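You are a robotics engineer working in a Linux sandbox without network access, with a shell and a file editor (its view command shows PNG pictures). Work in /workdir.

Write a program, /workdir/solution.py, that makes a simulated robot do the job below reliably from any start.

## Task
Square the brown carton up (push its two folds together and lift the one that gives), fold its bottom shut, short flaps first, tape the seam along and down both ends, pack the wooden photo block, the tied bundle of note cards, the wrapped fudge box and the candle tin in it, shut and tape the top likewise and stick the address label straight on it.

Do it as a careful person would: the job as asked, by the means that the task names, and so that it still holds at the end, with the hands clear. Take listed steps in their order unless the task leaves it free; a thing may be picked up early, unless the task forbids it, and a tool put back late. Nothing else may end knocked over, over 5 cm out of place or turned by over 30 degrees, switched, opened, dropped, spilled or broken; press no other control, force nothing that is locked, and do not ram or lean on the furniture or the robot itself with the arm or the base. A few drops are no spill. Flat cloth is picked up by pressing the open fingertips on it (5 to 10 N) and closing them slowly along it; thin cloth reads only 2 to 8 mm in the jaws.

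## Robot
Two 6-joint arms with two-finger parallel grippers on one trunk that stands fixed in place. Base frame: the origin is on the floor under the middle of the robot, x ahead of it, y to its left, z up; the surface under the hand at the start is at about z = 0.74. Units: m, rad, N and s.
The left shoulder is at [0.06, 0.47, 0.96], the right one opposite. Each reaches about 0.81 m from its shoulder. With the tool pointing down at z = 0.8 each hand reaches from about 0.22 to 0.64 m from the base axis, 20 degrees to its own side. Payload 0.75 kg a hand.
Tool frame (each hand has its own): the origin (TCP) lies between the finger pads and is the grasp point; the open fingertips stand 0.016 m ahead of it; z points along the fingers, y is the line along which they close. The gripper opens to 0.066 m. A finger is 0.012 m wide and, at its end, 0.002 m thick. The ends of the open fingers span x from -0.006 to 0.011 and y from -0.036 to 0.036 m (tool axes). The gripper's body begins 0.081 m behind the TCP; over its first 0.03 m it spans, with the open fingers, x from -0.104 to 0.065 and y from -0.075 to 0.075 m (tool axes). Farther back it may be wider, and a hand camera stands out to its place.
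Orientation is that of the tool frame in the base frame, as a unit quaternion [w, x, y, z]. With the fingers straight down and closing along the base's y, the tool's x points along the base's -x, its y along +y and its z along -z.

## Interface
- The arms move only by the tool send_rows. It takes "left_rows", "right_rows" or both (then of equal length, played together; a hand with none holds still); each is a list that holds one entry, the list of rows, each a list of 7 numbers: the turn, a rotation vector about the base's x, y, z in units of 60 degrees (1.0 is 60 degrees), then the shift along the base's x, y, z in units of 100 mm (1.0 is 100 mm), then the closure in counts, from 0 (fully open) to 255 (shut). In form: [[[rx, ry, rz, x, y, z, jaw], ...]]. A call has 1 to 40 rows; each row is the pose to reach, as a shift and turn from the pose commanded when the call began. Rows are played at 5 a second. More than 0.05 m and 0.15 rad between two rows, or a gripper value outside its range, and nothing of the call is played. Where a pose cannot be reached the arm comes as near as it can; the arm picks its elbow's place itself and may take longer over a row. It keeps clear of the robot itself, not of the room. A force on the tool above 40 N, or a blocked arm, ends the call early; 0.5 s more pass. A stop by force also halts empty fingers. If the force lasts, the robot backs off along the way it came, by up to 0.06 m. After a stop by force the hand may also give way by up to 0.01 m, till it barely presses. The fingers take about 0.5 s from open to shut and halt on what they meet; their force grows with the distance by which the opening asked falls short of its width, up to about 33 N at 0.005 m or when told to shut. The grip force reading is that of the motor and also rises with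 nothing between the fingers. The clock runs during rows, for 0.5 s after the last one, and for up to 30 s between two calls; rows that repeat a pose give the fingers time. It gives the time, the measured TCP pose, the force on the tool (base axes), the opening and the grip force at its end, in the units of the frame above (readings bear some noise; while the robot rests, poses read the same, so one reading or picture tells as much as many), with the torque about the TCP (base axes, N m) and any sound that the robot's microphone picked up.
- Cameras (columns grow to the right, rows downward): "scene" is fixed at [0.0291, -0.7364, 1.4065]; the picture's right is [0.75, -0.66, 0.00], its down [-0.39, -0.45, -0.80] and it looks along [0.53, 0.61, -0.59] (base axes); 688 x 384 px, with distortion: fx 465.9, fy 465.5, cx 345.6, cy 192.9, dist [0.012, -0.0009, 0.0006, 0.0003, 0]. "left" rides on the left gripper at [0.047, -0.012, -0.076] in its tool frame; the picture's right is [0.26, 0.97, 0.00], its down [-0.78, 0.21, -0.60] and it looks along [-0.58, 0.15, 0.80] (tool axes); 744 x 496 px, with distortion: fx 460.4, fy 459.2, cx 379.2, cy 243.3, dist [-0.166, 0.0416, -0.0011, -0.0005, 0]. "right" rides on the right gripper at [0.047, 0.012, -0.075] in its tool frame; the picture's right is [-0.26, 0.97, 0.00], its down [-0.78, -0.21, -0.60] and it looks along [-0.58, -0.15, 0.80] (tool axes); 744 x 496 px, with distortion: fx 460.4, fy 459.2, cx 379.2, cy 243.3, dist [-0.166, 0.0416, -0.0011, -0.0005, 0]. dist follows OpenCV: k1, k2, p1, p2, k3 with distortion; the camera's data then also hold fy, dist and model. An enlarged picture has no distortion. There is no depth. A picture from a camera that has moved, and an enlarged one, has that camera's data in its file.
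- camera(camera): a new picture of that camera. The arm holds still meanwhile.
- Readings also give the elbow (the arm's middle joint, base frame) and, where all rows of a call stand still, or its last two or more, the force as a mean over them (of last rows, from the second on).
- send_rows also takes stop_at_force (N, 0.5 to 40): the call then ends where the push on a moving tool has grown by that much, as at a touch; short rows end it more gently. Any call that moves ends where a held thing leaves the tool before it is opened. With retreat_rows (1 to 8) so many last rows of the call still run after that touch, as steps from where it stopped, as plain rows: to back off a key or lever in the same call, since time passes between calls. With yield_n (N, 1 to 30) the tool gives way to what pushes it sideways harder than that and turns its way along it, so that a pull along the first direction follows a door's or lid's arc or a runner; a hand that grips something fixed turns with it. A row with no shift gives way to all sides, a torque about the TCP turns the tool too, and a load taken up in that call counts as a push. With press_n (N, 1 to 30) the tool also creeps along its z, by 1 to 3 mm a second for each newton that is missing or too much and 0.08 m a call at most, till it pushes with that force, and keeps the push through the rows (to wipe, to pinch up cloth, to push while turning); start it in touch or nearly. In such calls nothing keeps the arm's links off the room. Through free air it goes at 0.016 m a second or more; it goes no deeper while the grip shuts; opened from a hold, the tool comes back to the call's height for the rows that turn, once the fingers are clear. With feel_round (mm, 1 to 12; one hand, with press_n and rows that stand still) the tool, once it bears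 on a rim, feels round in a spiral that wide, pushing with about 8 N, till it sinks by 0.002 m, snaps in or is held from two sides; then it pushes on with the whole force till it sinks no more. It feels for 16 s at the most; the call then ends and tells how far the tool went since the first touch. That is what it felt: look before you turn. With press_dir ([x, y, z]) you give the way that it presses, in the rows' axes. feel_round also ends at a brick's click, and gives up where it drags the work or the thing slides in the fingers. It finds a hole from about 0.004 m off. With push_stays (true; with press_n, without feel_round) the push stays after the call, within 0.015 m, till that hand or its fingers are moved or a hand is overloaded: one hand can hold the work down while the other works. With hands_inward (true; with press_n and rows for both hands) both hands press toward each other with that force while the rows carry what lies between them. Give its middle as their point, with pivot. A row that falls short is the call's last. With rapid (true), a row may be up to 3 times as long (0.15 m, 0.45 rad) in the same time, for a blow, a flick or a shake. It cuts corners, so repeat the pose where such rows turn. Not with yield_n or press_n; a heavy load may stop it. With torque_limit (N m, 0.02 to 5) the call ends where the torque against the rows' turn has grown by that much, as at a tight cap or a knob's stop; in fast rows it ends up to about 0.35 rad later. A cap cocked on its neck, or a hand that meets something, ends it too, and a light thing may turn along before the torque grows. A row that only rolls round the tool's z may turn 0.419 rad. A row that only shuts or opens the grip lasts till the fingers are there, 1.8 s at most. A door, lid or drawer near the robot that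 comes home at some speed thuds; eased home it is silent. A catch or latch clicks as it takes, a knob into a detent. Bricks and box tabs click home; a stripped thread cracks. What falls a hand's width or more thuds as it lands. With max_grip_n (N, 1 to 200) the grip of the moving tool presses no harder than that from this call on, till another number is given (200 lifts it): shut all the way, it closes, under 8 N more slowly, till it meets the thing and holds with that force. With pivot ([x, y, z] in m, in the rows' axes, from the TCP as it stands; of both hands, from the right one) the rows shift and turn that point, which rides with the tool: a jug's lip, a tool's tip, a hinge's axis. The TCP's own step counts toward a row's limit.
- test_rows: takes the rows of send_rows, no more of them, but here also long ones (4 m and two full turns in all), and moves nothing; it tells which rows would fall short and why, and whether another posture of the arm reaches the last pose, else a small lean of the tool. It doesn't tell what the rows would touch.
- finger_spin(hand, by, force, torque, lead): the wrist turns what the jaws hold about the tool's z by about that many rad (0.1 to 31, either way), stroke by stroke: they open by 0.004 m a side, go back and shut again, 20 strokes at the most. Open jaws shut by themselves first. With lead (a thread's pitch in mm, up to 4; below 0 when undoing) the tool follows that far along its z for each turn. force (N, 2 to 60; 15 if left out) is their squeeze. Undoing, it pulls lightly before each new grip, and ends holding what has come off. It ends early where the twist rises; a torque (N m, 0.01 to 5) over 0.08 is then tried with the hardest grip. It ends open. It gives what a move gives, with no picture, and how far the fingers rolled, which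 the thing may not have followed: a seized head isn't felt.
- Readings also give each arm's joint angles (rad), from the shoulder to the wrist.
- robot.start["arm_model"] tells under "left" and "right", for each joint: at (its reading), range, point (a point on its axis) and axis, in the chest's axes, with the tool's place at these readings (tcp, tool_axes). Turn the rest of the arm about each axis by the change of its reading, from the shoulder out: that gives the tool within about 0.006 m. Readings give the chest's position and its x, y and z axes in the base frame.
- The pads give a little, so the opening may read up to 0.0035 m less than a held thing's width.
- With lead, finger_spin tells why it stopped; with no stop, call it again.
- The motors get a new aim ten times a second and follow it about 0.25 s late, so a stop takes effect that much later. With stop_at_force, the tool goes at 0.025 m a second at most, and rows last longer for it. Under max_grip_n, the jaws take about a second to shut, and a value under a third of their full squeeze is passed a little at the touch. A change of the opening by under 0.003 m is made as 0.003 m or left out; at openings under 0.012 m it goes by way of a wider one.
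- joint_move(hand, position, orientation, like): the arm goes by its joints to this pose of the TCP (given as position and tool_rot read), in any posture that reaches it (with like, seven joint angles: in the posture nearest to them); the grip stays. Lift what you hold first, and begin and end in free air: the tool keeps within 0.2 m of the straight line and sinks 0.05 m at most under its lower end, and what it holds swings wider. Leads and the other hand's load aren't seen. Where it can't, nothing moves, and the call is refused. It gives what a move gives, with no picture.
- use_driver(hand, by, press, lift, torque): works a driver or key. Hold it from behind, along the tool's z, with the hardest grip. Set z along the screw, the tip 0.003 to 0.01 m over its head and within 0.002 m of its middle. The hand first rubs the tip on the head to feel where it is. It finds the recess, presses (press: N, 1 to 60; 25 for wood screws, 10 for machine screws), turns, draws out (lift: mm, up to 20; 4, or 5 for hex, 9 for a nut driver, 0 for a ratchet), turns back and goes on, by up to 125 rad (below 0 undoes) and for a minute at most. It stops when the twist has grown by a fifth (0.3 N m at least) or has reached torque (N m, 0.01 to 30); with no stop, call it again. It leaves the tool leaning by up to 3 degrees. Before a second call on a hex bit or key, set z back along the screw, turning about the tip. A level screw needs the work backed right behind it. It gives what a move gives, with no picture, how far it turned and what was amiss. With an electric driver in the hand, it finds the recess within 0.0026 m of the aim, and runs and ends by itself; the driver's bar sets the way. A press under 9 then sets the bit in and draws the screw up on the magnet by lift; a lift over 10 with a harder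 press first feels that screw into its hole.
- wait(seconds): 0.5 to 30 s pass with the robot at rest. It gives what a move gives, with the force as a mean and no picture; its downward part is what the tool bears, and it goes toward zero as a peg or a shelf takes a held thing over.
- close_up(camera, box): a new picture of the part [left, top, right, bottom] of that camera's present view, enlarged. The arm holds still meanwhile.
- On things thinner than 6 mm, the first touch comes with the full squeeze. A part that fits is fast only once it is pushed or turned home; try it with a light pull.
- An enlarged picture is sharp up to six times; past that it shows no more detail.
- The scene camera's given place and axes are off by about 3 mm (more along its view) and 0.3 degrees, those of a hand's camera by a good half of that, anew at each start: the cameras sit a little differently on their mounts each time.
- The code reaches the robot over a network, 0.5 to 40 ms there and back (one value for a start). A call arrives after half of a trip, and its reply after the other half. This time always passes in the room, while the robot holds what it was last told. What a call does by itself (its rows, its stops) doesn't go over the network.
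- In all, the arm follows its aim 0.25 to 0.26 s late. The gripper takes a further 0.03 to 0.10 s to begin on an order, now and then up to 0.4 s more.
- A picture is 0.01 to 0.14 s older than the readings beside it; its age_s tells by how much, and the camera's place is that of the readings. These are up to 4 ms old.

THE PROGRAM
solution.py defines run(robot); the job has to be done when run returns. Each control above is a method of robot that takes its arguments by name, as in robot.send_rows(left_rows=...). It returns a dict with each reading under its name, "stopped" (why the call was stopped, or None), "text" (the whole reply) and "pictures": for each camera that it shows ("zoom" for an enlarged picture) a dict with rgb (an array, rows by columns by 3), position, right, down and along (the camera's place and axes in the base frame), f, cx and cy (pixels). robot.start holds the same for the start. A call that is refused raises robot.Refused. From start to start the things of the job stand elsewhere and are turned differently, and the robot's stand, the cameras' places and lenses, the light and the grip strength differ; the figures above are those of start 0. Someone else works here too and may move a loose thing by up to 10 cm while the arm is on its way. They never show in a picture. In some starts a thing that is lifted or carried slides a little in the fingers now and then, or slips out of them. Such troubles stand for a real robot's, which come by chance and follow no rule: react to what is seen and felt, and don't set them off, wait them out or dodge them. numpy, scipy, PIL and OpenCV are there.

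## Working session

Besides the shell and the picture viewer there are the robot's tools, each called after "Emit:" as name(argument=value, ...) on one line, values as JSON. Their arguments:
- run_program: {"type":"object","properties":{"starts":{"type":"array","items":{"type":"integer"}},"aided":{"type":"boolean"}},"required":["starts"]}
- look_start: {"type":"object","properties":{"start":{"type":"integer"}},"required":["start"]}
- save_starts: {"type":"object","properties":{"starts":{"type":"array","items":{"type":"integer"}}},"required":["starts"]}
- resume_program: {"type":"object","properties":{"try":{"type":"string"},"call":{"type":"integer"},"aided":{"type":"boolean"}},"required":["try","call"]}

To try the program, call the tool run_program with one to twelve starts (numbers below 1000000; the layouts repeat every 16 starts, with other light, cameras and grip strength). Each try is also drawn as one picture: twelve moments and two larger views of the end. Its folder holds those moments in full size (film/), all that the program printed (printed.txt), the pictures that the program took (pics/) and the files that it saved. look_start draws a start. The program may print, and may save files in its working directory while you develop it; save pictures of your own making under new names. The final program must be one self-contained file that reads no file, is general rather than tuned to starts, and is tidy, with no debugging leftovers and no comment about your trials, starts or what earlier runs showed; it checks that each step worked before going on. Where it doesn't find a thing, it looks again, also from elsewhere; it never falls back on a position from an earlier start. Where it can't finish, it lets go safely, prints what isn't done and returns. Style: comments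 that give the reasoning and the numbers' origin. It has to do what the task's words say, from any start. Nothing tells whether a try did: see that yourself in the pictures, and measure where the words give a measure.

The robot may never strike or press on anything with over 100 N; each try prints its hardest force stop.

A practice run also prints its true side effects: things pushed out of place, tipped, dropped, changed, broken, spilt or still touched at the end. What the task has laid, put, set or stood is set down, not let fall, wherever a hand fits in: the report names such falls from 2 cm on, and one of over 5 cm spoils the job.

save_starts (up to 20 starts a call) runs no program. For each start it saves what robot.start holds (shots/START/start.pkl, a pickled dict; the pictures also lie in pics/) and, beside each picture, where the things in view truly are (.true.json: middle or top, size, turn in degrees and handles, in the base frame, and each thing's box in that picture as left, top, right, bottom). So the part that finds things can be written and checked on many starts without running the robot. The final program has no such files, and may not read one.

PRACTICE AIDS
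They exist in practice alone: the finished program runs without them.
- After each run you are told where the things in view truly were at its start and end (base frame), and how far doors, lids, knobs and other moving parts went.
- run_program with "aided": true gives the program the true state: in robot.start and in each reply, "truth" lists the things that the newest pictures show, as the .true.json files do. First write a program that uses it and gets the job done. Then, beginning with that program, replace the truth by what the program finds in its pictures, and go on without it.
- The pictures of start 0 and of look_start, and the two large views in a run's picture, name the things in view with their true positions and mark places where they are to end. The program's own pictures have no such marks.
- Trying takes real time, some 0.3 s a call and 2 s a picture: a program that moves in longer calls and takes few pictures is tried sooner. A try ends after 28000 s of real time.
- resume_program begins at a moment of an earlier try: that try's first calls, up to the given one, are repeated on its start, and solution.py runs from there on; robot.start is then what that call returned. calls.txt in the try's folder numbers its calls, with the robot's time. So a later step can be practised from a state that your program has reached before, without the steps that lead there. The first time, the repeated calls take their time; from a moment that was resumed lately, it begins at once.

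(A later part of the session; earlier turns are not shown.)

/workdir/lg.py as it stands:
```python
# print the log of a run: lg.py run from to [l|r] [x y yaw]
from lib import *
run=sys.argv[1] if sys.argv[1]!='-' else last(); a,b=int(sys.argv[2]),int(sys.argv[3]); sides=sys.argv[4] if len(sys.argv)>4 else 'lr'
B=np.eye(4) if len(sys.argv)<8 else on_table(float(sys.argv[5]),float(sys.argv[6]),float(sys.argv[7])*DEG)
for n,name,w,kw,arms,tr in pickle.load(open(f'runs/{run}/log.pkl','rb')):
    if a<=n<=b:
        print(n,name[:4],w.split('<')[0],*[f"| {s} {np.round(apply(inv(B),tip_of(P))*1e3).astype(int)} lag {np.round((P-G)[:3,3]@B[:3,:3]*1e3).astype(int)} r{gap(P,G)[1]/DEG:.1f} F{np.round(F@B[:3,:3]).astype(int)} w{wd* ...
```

View /workdir/v/m.png

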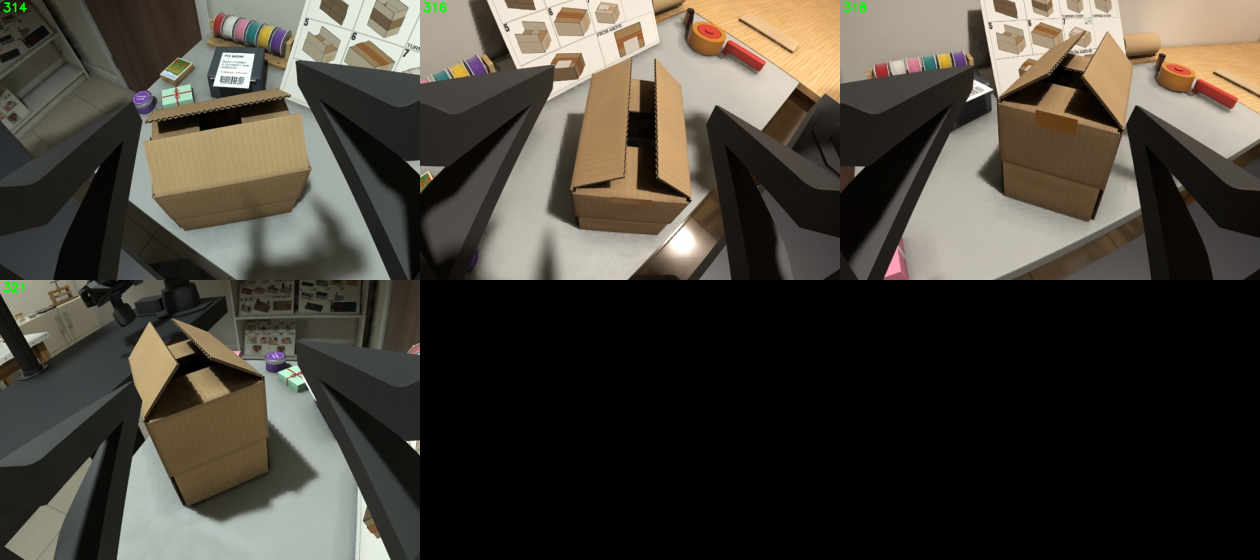

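```bash
cd /workdir; sed -n 1,165p src/f_sight.py | grep -v '^$'; cat src/m_label.py | grep -v '^$'; cat gl.py ed.py
```

```text
# Colours as steps from the table's grey in the plane (log R/G, log B/G), where light and shadow look alike:
# the step's direction and spread in degrees, and the lengths at which it begins to count, counts fully, is too long.
PAINTS = {"card": (-57, 14, 0.10, 0.22, 0.8), "mint": (-147, 28, 0.03, 0.10, 0.5), "pink": (15, 25, 0.06, 0.16, 0.7),
          "purple": (62, 20, 0.08, 0.30, 1.6), "photo": (-96, 16, 0.08, 0.30, 2.0), "red": (-4, 16, 0.25, 0.60, 2.5),
          "orange": (-66, 16, 0.55, 0.85, 2.5), "slate": (120, 30, 0.015, 0.05, 0.25)}
def sample(image, uv, fill=0.0):
    """The image's values at the pixels uv."""
    flat = np.clip(uv, -9, 9999).astype(np.float32).reshape(-1, 2)
    rows = np.resize(flat, (len(flat) // 500 + 1, 500, 2))  # remap takes no side over 32767
    out = cv2.remap(image, rows, None, cv2.INTER_LINEAR, borderValue=(fill,) * 3)
    return out.reshape((-1,) + image.shape[2:])[:len(flat)].reshape(uv.shape[:-1] + image.shape[2:])
class Picture:
    """A view made ready for searching. `grey` is the table's colour in that camera, `hidden_by` what is in the way."""
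    def __init__(self, view, grey=(0, 0), hidden_by=()):
        self.view, self.eye, self.hidden_by = view, view.T[:3, 3], list(hidden_by)
        self.image = cv2.GaussianBlur(view.rgb.astype(np.float32), (0, 0), 0.8)
        free = ~finger_mask(view, 8) if view.arm else np.ones((view.h, view.w), bool)
        self.free = cv2.erode(free.astype(np.float32), np.ones((5, 5)), borderValue=0)
        log = np.log(cv2.GaussianBlur(self.image, (0, 0), 1.0) + 4)
        self.light = log[..., 1] - np.median(log[..., 1][free])
        self.chroma = log[..., ::2] - log[..., 1:2] - np.float32(grey)
        self.paints = {}
    def paint(self, name):
        """How much each pixel looks like that paint, 0 to 1."""
        if name not in self.paints:
            length = np.linalg.norm(self.chroma, axis=2)
            if name == "light":
                like = np.clip((self.light + 1.4) / 1.7, 0, 1)
            elif name == "edge":
                layers = np.dstack([self.light, 1.5 * self.chroma])
                slope = np.linalg.norm(np.dstack(np.gradient(layers, axis=(0, 1))), axis=2)
                like = cv2.GaussianBlur(np.clip(slope / 0.05 - 0.4, 0, 1), (0, 0), 1.5)
            else:
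                way, spread, some, full, most = PAINTS[name]
                off = wrap(np.arctan2(self.chroma[..., 1], self.chroma[..., 0]) / DEG - way, 360) / spread
                like = np.exp(-off ** 4 / 2) * np.interp(length, (some, full, most, most * 1.2), (0, 1, 1, 0))
            self.paints[name] = like.astype(np.float32)
        return self.paints[name]
    def pixels(self, points):
        """Where the points show, and whether they do."""
        uv = self.view.project(points)
        seen = (sample(self.free, uv) > 0.99) & ((points - self.eye) @ self.view.T[:3, 2] > 0.03)
        for solid in self.hidden_by:
            seen &= ~solid.hides(self.eye, points.reshape(-1, 3)).reshape(seen.shape)
        return uv, seen
    def contrast(self, ends, reach):
        """For pieces of line in the picture: their normals, and the edge strength at offsets along these."""
        along = ends[:, 1] - ends[:, 0]
        normal = np.c_[-along[:, 1], along[:, 0]] / (np.linalg.norm(along, axis=1, keepdims=True) + 1e-9)
        offsets = np.arange(-reach - 1, reach + 1.01, 0.5)
        points = ends[:, :1] + along[:, None] * np.linspace(0.1, 0.9, 7)[:, None]
        uv = points[:, :, None] + normal[:, None, None] * offsets[:, None]
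        # Averaging along the piece wipes out grain and print. Steps count relative to the brightness, so that
        # they are the same in a shadow; a step in colour counts more, as no shadow makes one.
        rgb = sample(self.image, uv).mean(1)
        step = (rgb[:, 4:] - rgb[:, :-4]) / (rgb[:, 4:] + rgb[:, :-4] + 24) * 2
        grey = step.mean(2)
        strength = np.sqrt(grey ** 2 + 4 * ((step - grey[..., None]) ** 2).sum(2))
        return normal, offsets[2:-2], strength * (sample(self.free, uv[:, 3, 2:-2]) > 0.99)
def table_grey(views):
    """The table's colour in these views of one camera: the commonest nearly grey colour at its level."""
    spots = np.stack(np.meshgrid(np.arange(0.3, 0.6, 0.004), np.arange(-0.6, 0.15, 0.004), [TABLE]), -1).reshape(-1, 3)
    colours = []
    for view in views:
        picture = Picture(view)
        uv, seen = picture.pixels(spots)
        colours.append(sample(picture.chroma, uv[seen])[sample(picture.light, uv[seen]) > -0.3])
    counts, r, b = np.histogram2d(*np.concatenate(colours).T, bins=(60, 40), range=((-0.3, 0.3), (-0.22, 0.18)))
    i, j = np.unravel_index(cv2.GaussianBlur(counts, (0, 0), 1.5).argmax(), counts.shape)
    return vec(r[i], b[j]) + 0.005
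def colour_match(pictures, spots, places):
    """For each place (x, y, yaw): how well the spots, a list of (paint, weight, points), look as they should."""
    score = np.zeros(len(places))
    for paint, weight, p in spots:
        points = spread_out(p, places)
        like, count = np.zeros(points.shape[:2]), np.zeros(points.shape[:2])
        for picture in pictures:
            uv, seen = picture.pixels(points)
            like += sample(picture.paint(paint), uv) * seen
            count += seen
        score += weight * like.sum(1) / (count.sum(1) + 0.15 * len(p))  # a place that is barely seen scores little
    return score
def search(pictures, spots, low, high, step):
    """The place between `low` and `high` with the best colour match, on finer and finer grids."""
    low, high, step = vec(*low), vec(*high), vec(*step)
    for _ in range(3):
        axes = [np.linspace(a, b, math.ceil((b - a) / d - 1e-6) + 1) for a, b, d in zip(low, high, step)]
        places = np.stack(np.meshgrid(*axes), -1).reshape(-1, 3)
        score = np.concatenate([colour_match(pictures, spots, places[i:i + 3000]) for i in range(0, len(places), 3000)])
        best = places[score.argmax()]
        low, high, step = best - step * (high > low), best + step * (high > low), step / 2.5
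    return best
def edge_misses(picture, variants, width, only=None, step=0.012):
    """Compare the edges of variants[0], a list of solids, with the picture, out to about `width` (m) beside them.
    Gives for each piece of edge in sight: how far off the picture shows it (pixels), how clearly (0 to 1), the
    width in pixels, and how far it moves in each of the other variants.
    """
    parts = variants[0]
    own = [part.edges(picture.eye, step)[:None if only is None or k in only else 0] / part.half
           for k, part in enumerate(parts)]
    index = np.repeat(np.arange(len(parts)), [len(e) for e in own])
    ends = np.array([np.concatenate([apply(q.T, e * q.half) for q, e in zip(v, own)]) for v in variants])
    uv, seen = picture.pixels(ends[0])
    middle = ends[0].mean(1)
    keep = seen.all(1) & (np.linalg.norm(uv[:, 1] - uv[:, 0], axis=1) > 3)
    for k, part in enumerate(parts):
        keep &= (index == k) | ~part.grown(-0.0005).hides(picture.eye, middle)
    if not keep.any():
        return np.zeros(0), np.zeros(0), np.zeros(0), np.zeros((0, len(variants) - 1))
    sigma = np.maximum(width * picture.view.K[0, 0] / np.linalg.norm(middle[keep] - picture.eye, axis=1), 1.2)
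    normal, offsets, strength = picture.contrast(uv[keep], math.ceil(min(2.5 * sigma.max(), 60)))
    peak = (strength >= np.roll(strength, 1, 1)) & (strength >= np.roll(strength, -1, 1))
    peak[:, [0, -1]] = False
    merit = peak * strength ** 2 / (strength ** 2 + 0.12 ** 2) * np.exp(-(offsets / sigma[:, None]) ** 2 / 2)
    rows, at = np.arange(len(merit)), np.clip(merit.argmax(1), 1, len(offsets) - 2)
    a, b, c = (strength[rows, at + k] for k in (-1, 0, 1))
    miss = offsets[at] + np.clip(0.25 * (c - a) / np.maximum(2 * b - a - c, 1e-6), -0.25, 0.25)
    moved = picture.view.project(ends[:, keep].mean(2))
    return miss, merit[rows, at], sigma, ((moved[1:] - moved[0]) * normal).sum(2).T
def edge_marks(pictures, parts, width, only=None):
    """For each piece of the parts' edges in sight, how clearly the pictures show it: 0 to 1."""
    return np.minimum(np.concatenate([edge_misses(picture, [parts], width, only)[1] for picture in pictures]) / 0.4, 1)
class Fit:
    """Fits the edges of model(p), a list of solids, to pictures, starting at a guess for p with this spread.
    The band in which edges are looked for shrinks from `reach` to about a pixel.
    """
    def __init__(self, pictures, model, guess, spread, reach=0.006):
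        guess, spread = np.array(guess, float), np.array(spread, float)
        self.p = guess.copy()
        for width in np.r_[np.geomspace(reach, 0.0012, 7), 0.0012]:
            variants = [model(self.p)] + [model(self.p + 1e-4 * e) for e in np.eye(len(guess))]
            H, g = np.diag(spread ** -2), (guess - self.p) / spread ** 2
            for picture in pictures:
                miss, merit, sigma, J = edge_misses(picture, variants, width)
                weighted = J.T * merit / sigma ** 2 / 1e-4
                H, g = H + weighted @ J / 1e-4, g + weighted @ miss
            self.p = self.p + np.linalg.solve(H, g)
        self.doubt = np.sqrt(np.diag(np.linalg.inv(H)))
        marks = edge_marks(pictures, model(self.p), 0.0012)
        self.support = marks.sum() / (len(marks) + 3)  # the share of the edges that show; little if few are in sight
PINCH = -0.04  # the label stands out over its feeder from x = -0.057 to -0.034
# The fingertips' x and height in the label's axes, and their pitch. Drawn off backward and up, the label peels free.
PEELING = [(PINCH, -0.001, 15), (-0.05, 0.009, 15), (-0.09, 0.019, 15), (-0.14, 0.049, 15), (-0.14, 0.12, 15)]
# The free end hangs down and lands first, so the hand draws back as it sinks and the label lies down without a hump.
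LAYING = [(-0.026, 0.062, 15), (-0.028, 0.042, 15), (-0.036, 0.024, 17), (PINCH, 0.011, 20)]
def pinching(F, skew, x, z, pitch, back=0.0):
    """The left hand, closing upright; `skew` turns it about the fingertips, and `back` draws it back along itself."""
    return F @ at_tip(vec(x, 0, z) - back * heading(skew), rot_z(skew) @ aim(rot_y(pitch * DEG) @ X, Z))
def dabbing(F, x, z):
    return F @ hand_at((x, 0, z), 11, 0, -Y)
def label_frames(bench, box):
    return shifted(bench.label.T, LABEL_LEVEL * Z), shifted(box.T, box.top * Z)
def label_sweeps(bench, box, skew):
    F, top = label_frames(bench, box)
    fetch = [pinching(F, skew, *stop) for stop in PEELING + [(*PEELING[0], 0.06)]]
    lay = [pinching(top, skew, *stop) for stop in LAYING + [(*LAYING[-1], 0.09)]]
    dabs = [Hand(bench.right, dabbing(top, x, z), 0.043) for x in (0.04, -0.047) for z in (0, 0.06)]
    return [Sweep(Hand(bench.left, T, 0.022, True) for T in poses) for poses in (fetch, lay)] + [Sweep(dabs, box.solids)]
def plan_label(bench):
    """Where the box is to stand, and the skew of the pinch. The level hand needs the room before the feeder."""
    def merit(option):
        box = Box(option[0], RIM_UPRIGHT, [90] * 4)
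        fetch, lay, dabs = label_sweeps(bench, box, option[1])
        value = min(fetch.merit(bench.fixtures(bench.label) + box.solids), (lay + dabs).merit(bench.fixtures()))
        return value if value <= 0 or option[0] is bench.box.place else min(value, caging_merit(bench, box))
    places = [(0, bench.box.place)] + [(0.15 - y / 5, vec(x, y, yaw * DEG)) for x in bench.front + vec(0.09, 0.13)
                                       for y in np.arange(-0.26, -0.05, 0.04) for yaw in (-90, -70, -50)]
    return choose([(cost + abs(skew) / 100, (place, skew * DEG)) for cost, place in places for skew in (0, 15, -15, -30, -40)],
                  merit, "the address label")
def take_label(bench, skew):
    label, arm = bench.label, bench.left
    middle = label.T[:3, 3] + LABEL_LEVEL * Z
    bench.confirm(label, *(bench.view([arm], label, middle, way, 0.24) for way in (vec(-0.3, 0.1, 1), vec(-1, 0.5, 0.8))))
    F = shifted(label.T, LABEL_LEVEL * Z)
    bench.travel(arm, pinching(F, skew, PINCH, 0.004, 15, 0.055), flip=True, jaw=0.022)
    bench.settle(arm)
    bench.go(arm, pinching(F, skew, *PEELING[0]), step=0.01)
    bench.settle(arm)
    bench.grip(arm, SHUT, max_grip_n=200)
    bench.go(arm, *(pinching(F, skew, *stop) for stop in PEELING[1:-1]), step=0.007)
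    bench.go(arm, pinching(F, skew, *PEELING[-1]))
def dab(bench, top, x):
    arm = bench.right
    bench.go(arm, dabbing(top, x, 0.015))
    arm.push = -6 * Z
    bench.go(arm, dabbing(top, x, 0.001), step=0.005)
def stick_label(bench):
    """The left hand lays the label along the seam; the right one presses it on, the far end first."""
    left, right = bench.arms
    place, skew = plan_label(bench)
    bench.attempt(slide_box, place)
    bench.park(right)
    bench.attempt(take_label, skew)
    top = label_frames(bench, bench.box)[1]
    bench.travel(left, pinching(top, skew, LAYING[0][0], 0.11, 15), flip=True)
    bench.go(left, pinching(top, skew, *LAYING[0]))
    bench.settle(left)
    bench.go(left, *(pinching(top, skew, *stop) for stop in LAYING[1:]), step=0.005)
    bench.travel(right, dabbing(top, 0.04, 0.07), jaw=0.043)
    for x in (0.04, 0.005):
        dab(bench, top, x)
        if x > 0.01:
            right.push = np.zeros(3)
            bench.go(right, dabbing(top, x, 0.015), step=0.008)
    bench.grip(left, 0.008)
    for back, step in ((0.012, 0.004), (0.045, 0.008), (0.09, 0.02)):
        bench.go(left, pinching(top, skew, *LAYING[-1], back), step=step)
    bench.park(left)
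    for x in (0.005, -0.022, -0.047, 0.047):
        dab(bench, top, x)
        right.push = np.zeros(3)
        bench.go(right, dabbing(top, x, 0.015), step=0.008)
    bench.go(right, dabbing(top, 0.047, 0.07))
# gun truth in the hand and roller in the box: gl.py run from to
from lib import *
run=sys.argv[1] if sys.argv[1]!='-' else last(); a,b=int(sys.argv[2]),int(sys.argv[3])
B=None
for n,name,w,kw,arms,tr in pickle.load(open(f'runs/{run}/log.pkl','rb')):
    T={t['name']:t for t in tr or []}
    if 'brown carton inside' in T:
        t=T['brown carton inside']; y=t['yaw']*DEG
        if math.cos(y+50*DEG)<0: y+=math.pi
        B=pose(t['top'],rot_z(y))
    if a<=n<=b and 'red tape gun' in T:
        g=T['red tape gun']; P,Gl,F,wd=arms[1]; G=P@inv(GUN_GRIP)
        c=apply(inv(G),g['centre'])-(-0.1455,0.0475,GUN_AXIS); h=apply(inv(G),g['handles'][0])-(-0.2388,0.031,GUN_AXIS)
        u=inv(B)[:3,:3]@G[:3,0]
        print(n,w.split('<')[0][:9],'c',np.round(c*1e3).astype(int),'h',np.round(h*1e3).astype(int),'tilt',g['tilt'],'| roller',np.round(apply(inv(B)@G,ROLLER)*1e3).astype(int),'goal',np.round(apply(inv(B)@Gl@inv(GUN_GRIP),ROLLER)*1e3).astype(int),f'sl {math.degrees(math.atan2(-u[0],-u[2])):.0f}','box',np.round(B[:2,3]*1e3).astype(int),f'{place_of(B)[2]/DEG:.0f}')
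def sub(f,a,b):
    f='/workdir/src/'+f; s=open(f).read(); assert s.count(a)==1,(f,s.count(a),a); open(f,'w').write(s.replace(a,b))
def between(f,a,b,new):
    f='/workdir/src/'+f; s=open(f).read(); i=s.index(a); j=s.index(b,i) if b else len(s); open(f,'w').write(s[:i]+new+s[j:])
```

```bash
cd /workdir; export OMP_NUM_THREADS=1 OPENBLAS_NUM_THREADS=1; grep -h "saw flat carton" runs/0[6-8]*/out.txt | awk '{for(i=1;i<=NF;i++) if($i=="sup") printf "%s ", $(i+1)}' | tr ' ' '\n' | sort | uniq -c | tr '\n' ';'; echo; python lg.py 082_start37 368 376 lr 0.379 -0.08 -51 | cut -c1-150; python lg.py 082_start44 340 376 lr 0.374 -0.075 -48 | cut -c1-140 | awk 'NR%3==1 || NR>27'; grep -E "^\[3[2-4].\]" runs/082_start44/out.txt | cut -c1-110
```

```text
      1 0.30;      1 0.32;      1 0.42;      1 0.47;      1 0.48;      1 0.49;      4 0.51;      5 0.52;      2 0.53;      9 0.54;     10 0.55;      7 0.56;      1 0.57;      4 0.58;      4 0.60;      4 0.61;      1 0.63;      1 0.65;
368 send turn_flaps | l [-27  51 213] lag [ 1 -1  1] r0.3 F[-1  0  0] w0 | r [ 30 -52 211] lag [1 0 0] r0.3 F[-1 -5 -1] w66
369 send turn_flaps | l [-27  51 213] lag [1 0 1] r0.3 F[-2  0  1] w0 | r [ 29 -51 211] lag [0 0 0] r0.2 F[ 0 -4 -1] w0
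370 send turn_flaps | l [  0  49 150] lag [-1 -3  2] r0.2 F[-9  0  0] w0 | r [  0 -51 147] lag [-1  0  0] r0.2 F[-1  0  2] w0
371 send arc | l [  1 117  99] lag [ 0 -4  9] r0.6 F[-6 -1  5] w0 | r [  -1 -120   91] lag [-1  1  1] r0.3 F[0 1 7] w0
372 wait turn_flaps | l [  1 117  99] lag [ 0 -4  9] r0.6 F[-4  0  4] w0 | r [  -1 -120   91] lag [-1  1  0] r0.3 F[1 1 6] w0
373 send arc | l [  0  90 142] lag [ 0  0 -4] r0.2 F[12  0  0] w0 | r [  0 -91 146] lag [ 0 -1  0] r0.2 F[ 1 -5  0] w0
374 send turn_flaps | l [-23  93 208] lag [-1 -1 -4] r0.6 F[8 0 0] w0 | r [ 23 -94 211] lag [ 0 -1 -1] r0.2 F[-1  0 -2] w0
375 send view | l [-24  94 209] lag [-2  0 -3] r0.8 F[7 0 0] w0 | r [  15 -134  316] lag [-1  0  0] r0.3 F[-1  4  1] w0
376 send view | l [-24  94 209] lag [-2  0 -3] r0.8 F[ 7  0 -1] w0 | r [  13 -135  317] lag [-2 -1  1] r0.7 F[-2  2  0] w66
340 send lay_tape | l [-51  -4 240] lag [-1 -2  1] r0.2 F[-7  2 -3] w66 | r [244  26 312] lag [ 0  2 -2] r0.3 F[-2 -1 -3] w22
343 send roll_tape | l [-53  -2 172] lag [-3  0  1] r0.8 F[-4  1 23] w64 | r [227  25 265] lag [-5  1 -4] r2.2 F[ 7  4 -6] w24
346 send roll_tape | l [-53  -2 172] lag [-3  0  1] r0.7 F[-5  0 23] w64 | r [208  23 316] lag [-4  0 -6] r1.6 F[ 5  0 -8] w25
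349 send roll_tape | l [-52  -2 172] lag [-3  0  1] r0.5 F[-5  0 22] w64 | r [211  20 351] lag [13 -3  6] r2.4 F[7 1 9] w22
352 send roll_tape | l [-53  -2 172] lag [-3 -1  1] r0.5 F[-4  1 22] w64 | r [ 99  18 369] lag [18 -1 -1] r3.4 F[7 4 0] w26
355 send lay_tape | l [-33  57 200] lag [-2  1  1] r0.3 F[-8 -1 -1] w0 | r [ 79  17 361] lag [ -1  -2 -10] r1.8 F[ 0  1 -3] w22
358 send roll_tape | l [-34  57 170] lag [-3  1  0] r0.8 F[-2  2 19] w0 | r [-89  19 330] lag [ 19   6 -16] r3.1 F[ 7 -5 -3] w23
361 send roll_tape | l [-34  56 170] lag [-3  0  0] r0.8 F[-1  1 18] w0 | r [-256    8  300] lag [-1 -1 11] r2.3 F[-1  0  4] w22
364 send roll_tape | l [-34  56 170] lag [-3  0  0] r0.9 F[-1  2 18] w0 | r [-207   21  273] lag [18 11  8] r4.7 F[-2  0  4] w24
367 send roll_tape | l [-34  56 170] lag [-3  0  0] r0.9 F[-1  0 16] w0 | r [-176   20  276] lag [20 10  7] r5.3 F[-3  3  0] w26
368 send roll_tape | l [-34  56 170] lag [-3  0  0] r0.9 F[-3  0 17] w0 | r [-164   21  283] lag [21 10  7] r5.3 F[-3  3  0] w26
369 send roll_tape | l [-34  56 170] lag [-3  0  0] r0.9 F[-2  1 18] w0 | r [-151   22  289] lag [23 10  6] r5.2 F[-2  3  0] w26
370 send roll_tape | l [-37  55 170] lag [-6  0 -1] r1.1 F[-8  3 20] w0 | r [-180   29  286] lag [38 19  2] r5.2 F[15 -5  1] w29
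371 send roll_tape | l [-35  56 171] lag [-3  0  0] r0.9 F[-2  2 18] w0 | r [-168   11  395] lag [ 0  0 -1] r0.3 F[-1  0 -6] w22
372 send lay_tape | l [-33  97 212] lag [-1  1  1] r0.1 F[-2 -1 -2] w0 | r [-168   12  394] lag [ 0  0 -1] r0.4 F[ 0  1 -8] w22
373 send park | l [-407  226  305] lag [ 0 -1  1] r0.3 F[3 1 2] w0 | r [-168   12  395] lag [0 0 0] r0.5 F[-1  0 -6] w22
374 send park | l [-409  226  305] lag [-1 -1  1] r0.4 F[3 0 1] w66 | r [-168   12  396] lag [0 0 0] r0.5 F[-1  1 -5] w22
375 send roll_tape | l [-409  226  305] lag [-1 -1  1] r0.2 F[ 3 -1  1] w66 | r [ -8  17 439] lag [ 0  0 -4] r0.7 F[-3  5 -4] w22
376 send return_gun | l [-409  226  305] lag [-2 -1  1] r0.2 F[2 0 0] w66 | r [244  22 308] lag [ 0 -2 -6] r0.7 F[ 0  0 -1] w22
[321] RETRY: the tape isn't on the seam
[324]   saw tape gun [ 0.657 -0.646  5.073] sup 0.93 col 2.61 @confirm<take_gun<tape_once
[331]   right holds tape gun w=0.0245
[339]   saw box [ 0.381 -0.083] [-46.  88.  90.  90.  90.  90.] sup 0.79 |  @find<see_box<lay_tape
[346] ! ['heard: rip'] @ roll_tape<lay_tape
```

```bash
cd /workdir && ls && wc -l src/*.py && cat build.sh && cat ed.py
```

```text
bl.py
bt.py
build.sh
chk.py
dall.sh
db.pkl
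des.py
dry.py
dup.py
dv.py
ed.py
ends.py
ex
film.py
fit.py
g.py
gl.py
gunlib.py
last.sh
layouts.py
lg.py
lib.py
mk.sh
mkdb.py
mont.py
old
orth.py
pics
runs
s1.py
s2.py
s3.py
s4.py
s5.py
s6.py
sfm.py
shots
solution.py
src
start0
stiff.py
t1.py
t2.py
v
vw.py
vz.py
   126 src/a_base.py
    34 src/b_cam.py
    67 src/c_kin.py
   119 src/c_room.py
   258 src/d_arm.py
   188 src/e_calib.py
   165 src/f_sight.py
   214 src/g_things.py
   305 src/h_bench.py
   159 src/i_carry.py
   348 src/j_carton.py
   203 src/k_tape.py
    74 src/l_pack.py
    92 src/m_label.py
    78 src/w_main.py
   100 src/x_dev.py
  2530 total
#!/bin/bash
cd /workdir; cat src/[a-w]_*.py src/x_dev.py $1 > solution.py; python3 -c "compile(open('solution.py').read(),'s','exec')"
python3 dup.py
def sub(f,a,b):
    f='/workdir/src/'+f; s=open(f).read(); assert s.count(a)==1,(f,s.count(a),a); open(f,'w').write(s.replace(a,b))
def between(f,a,b,new):
    f='/workdir/src/'+f; s=open(f).read(); i=s.index(a); j=s.index(b,i) if b else len(s); open(f,'w').write(s[:i]+new+s[j:])
```

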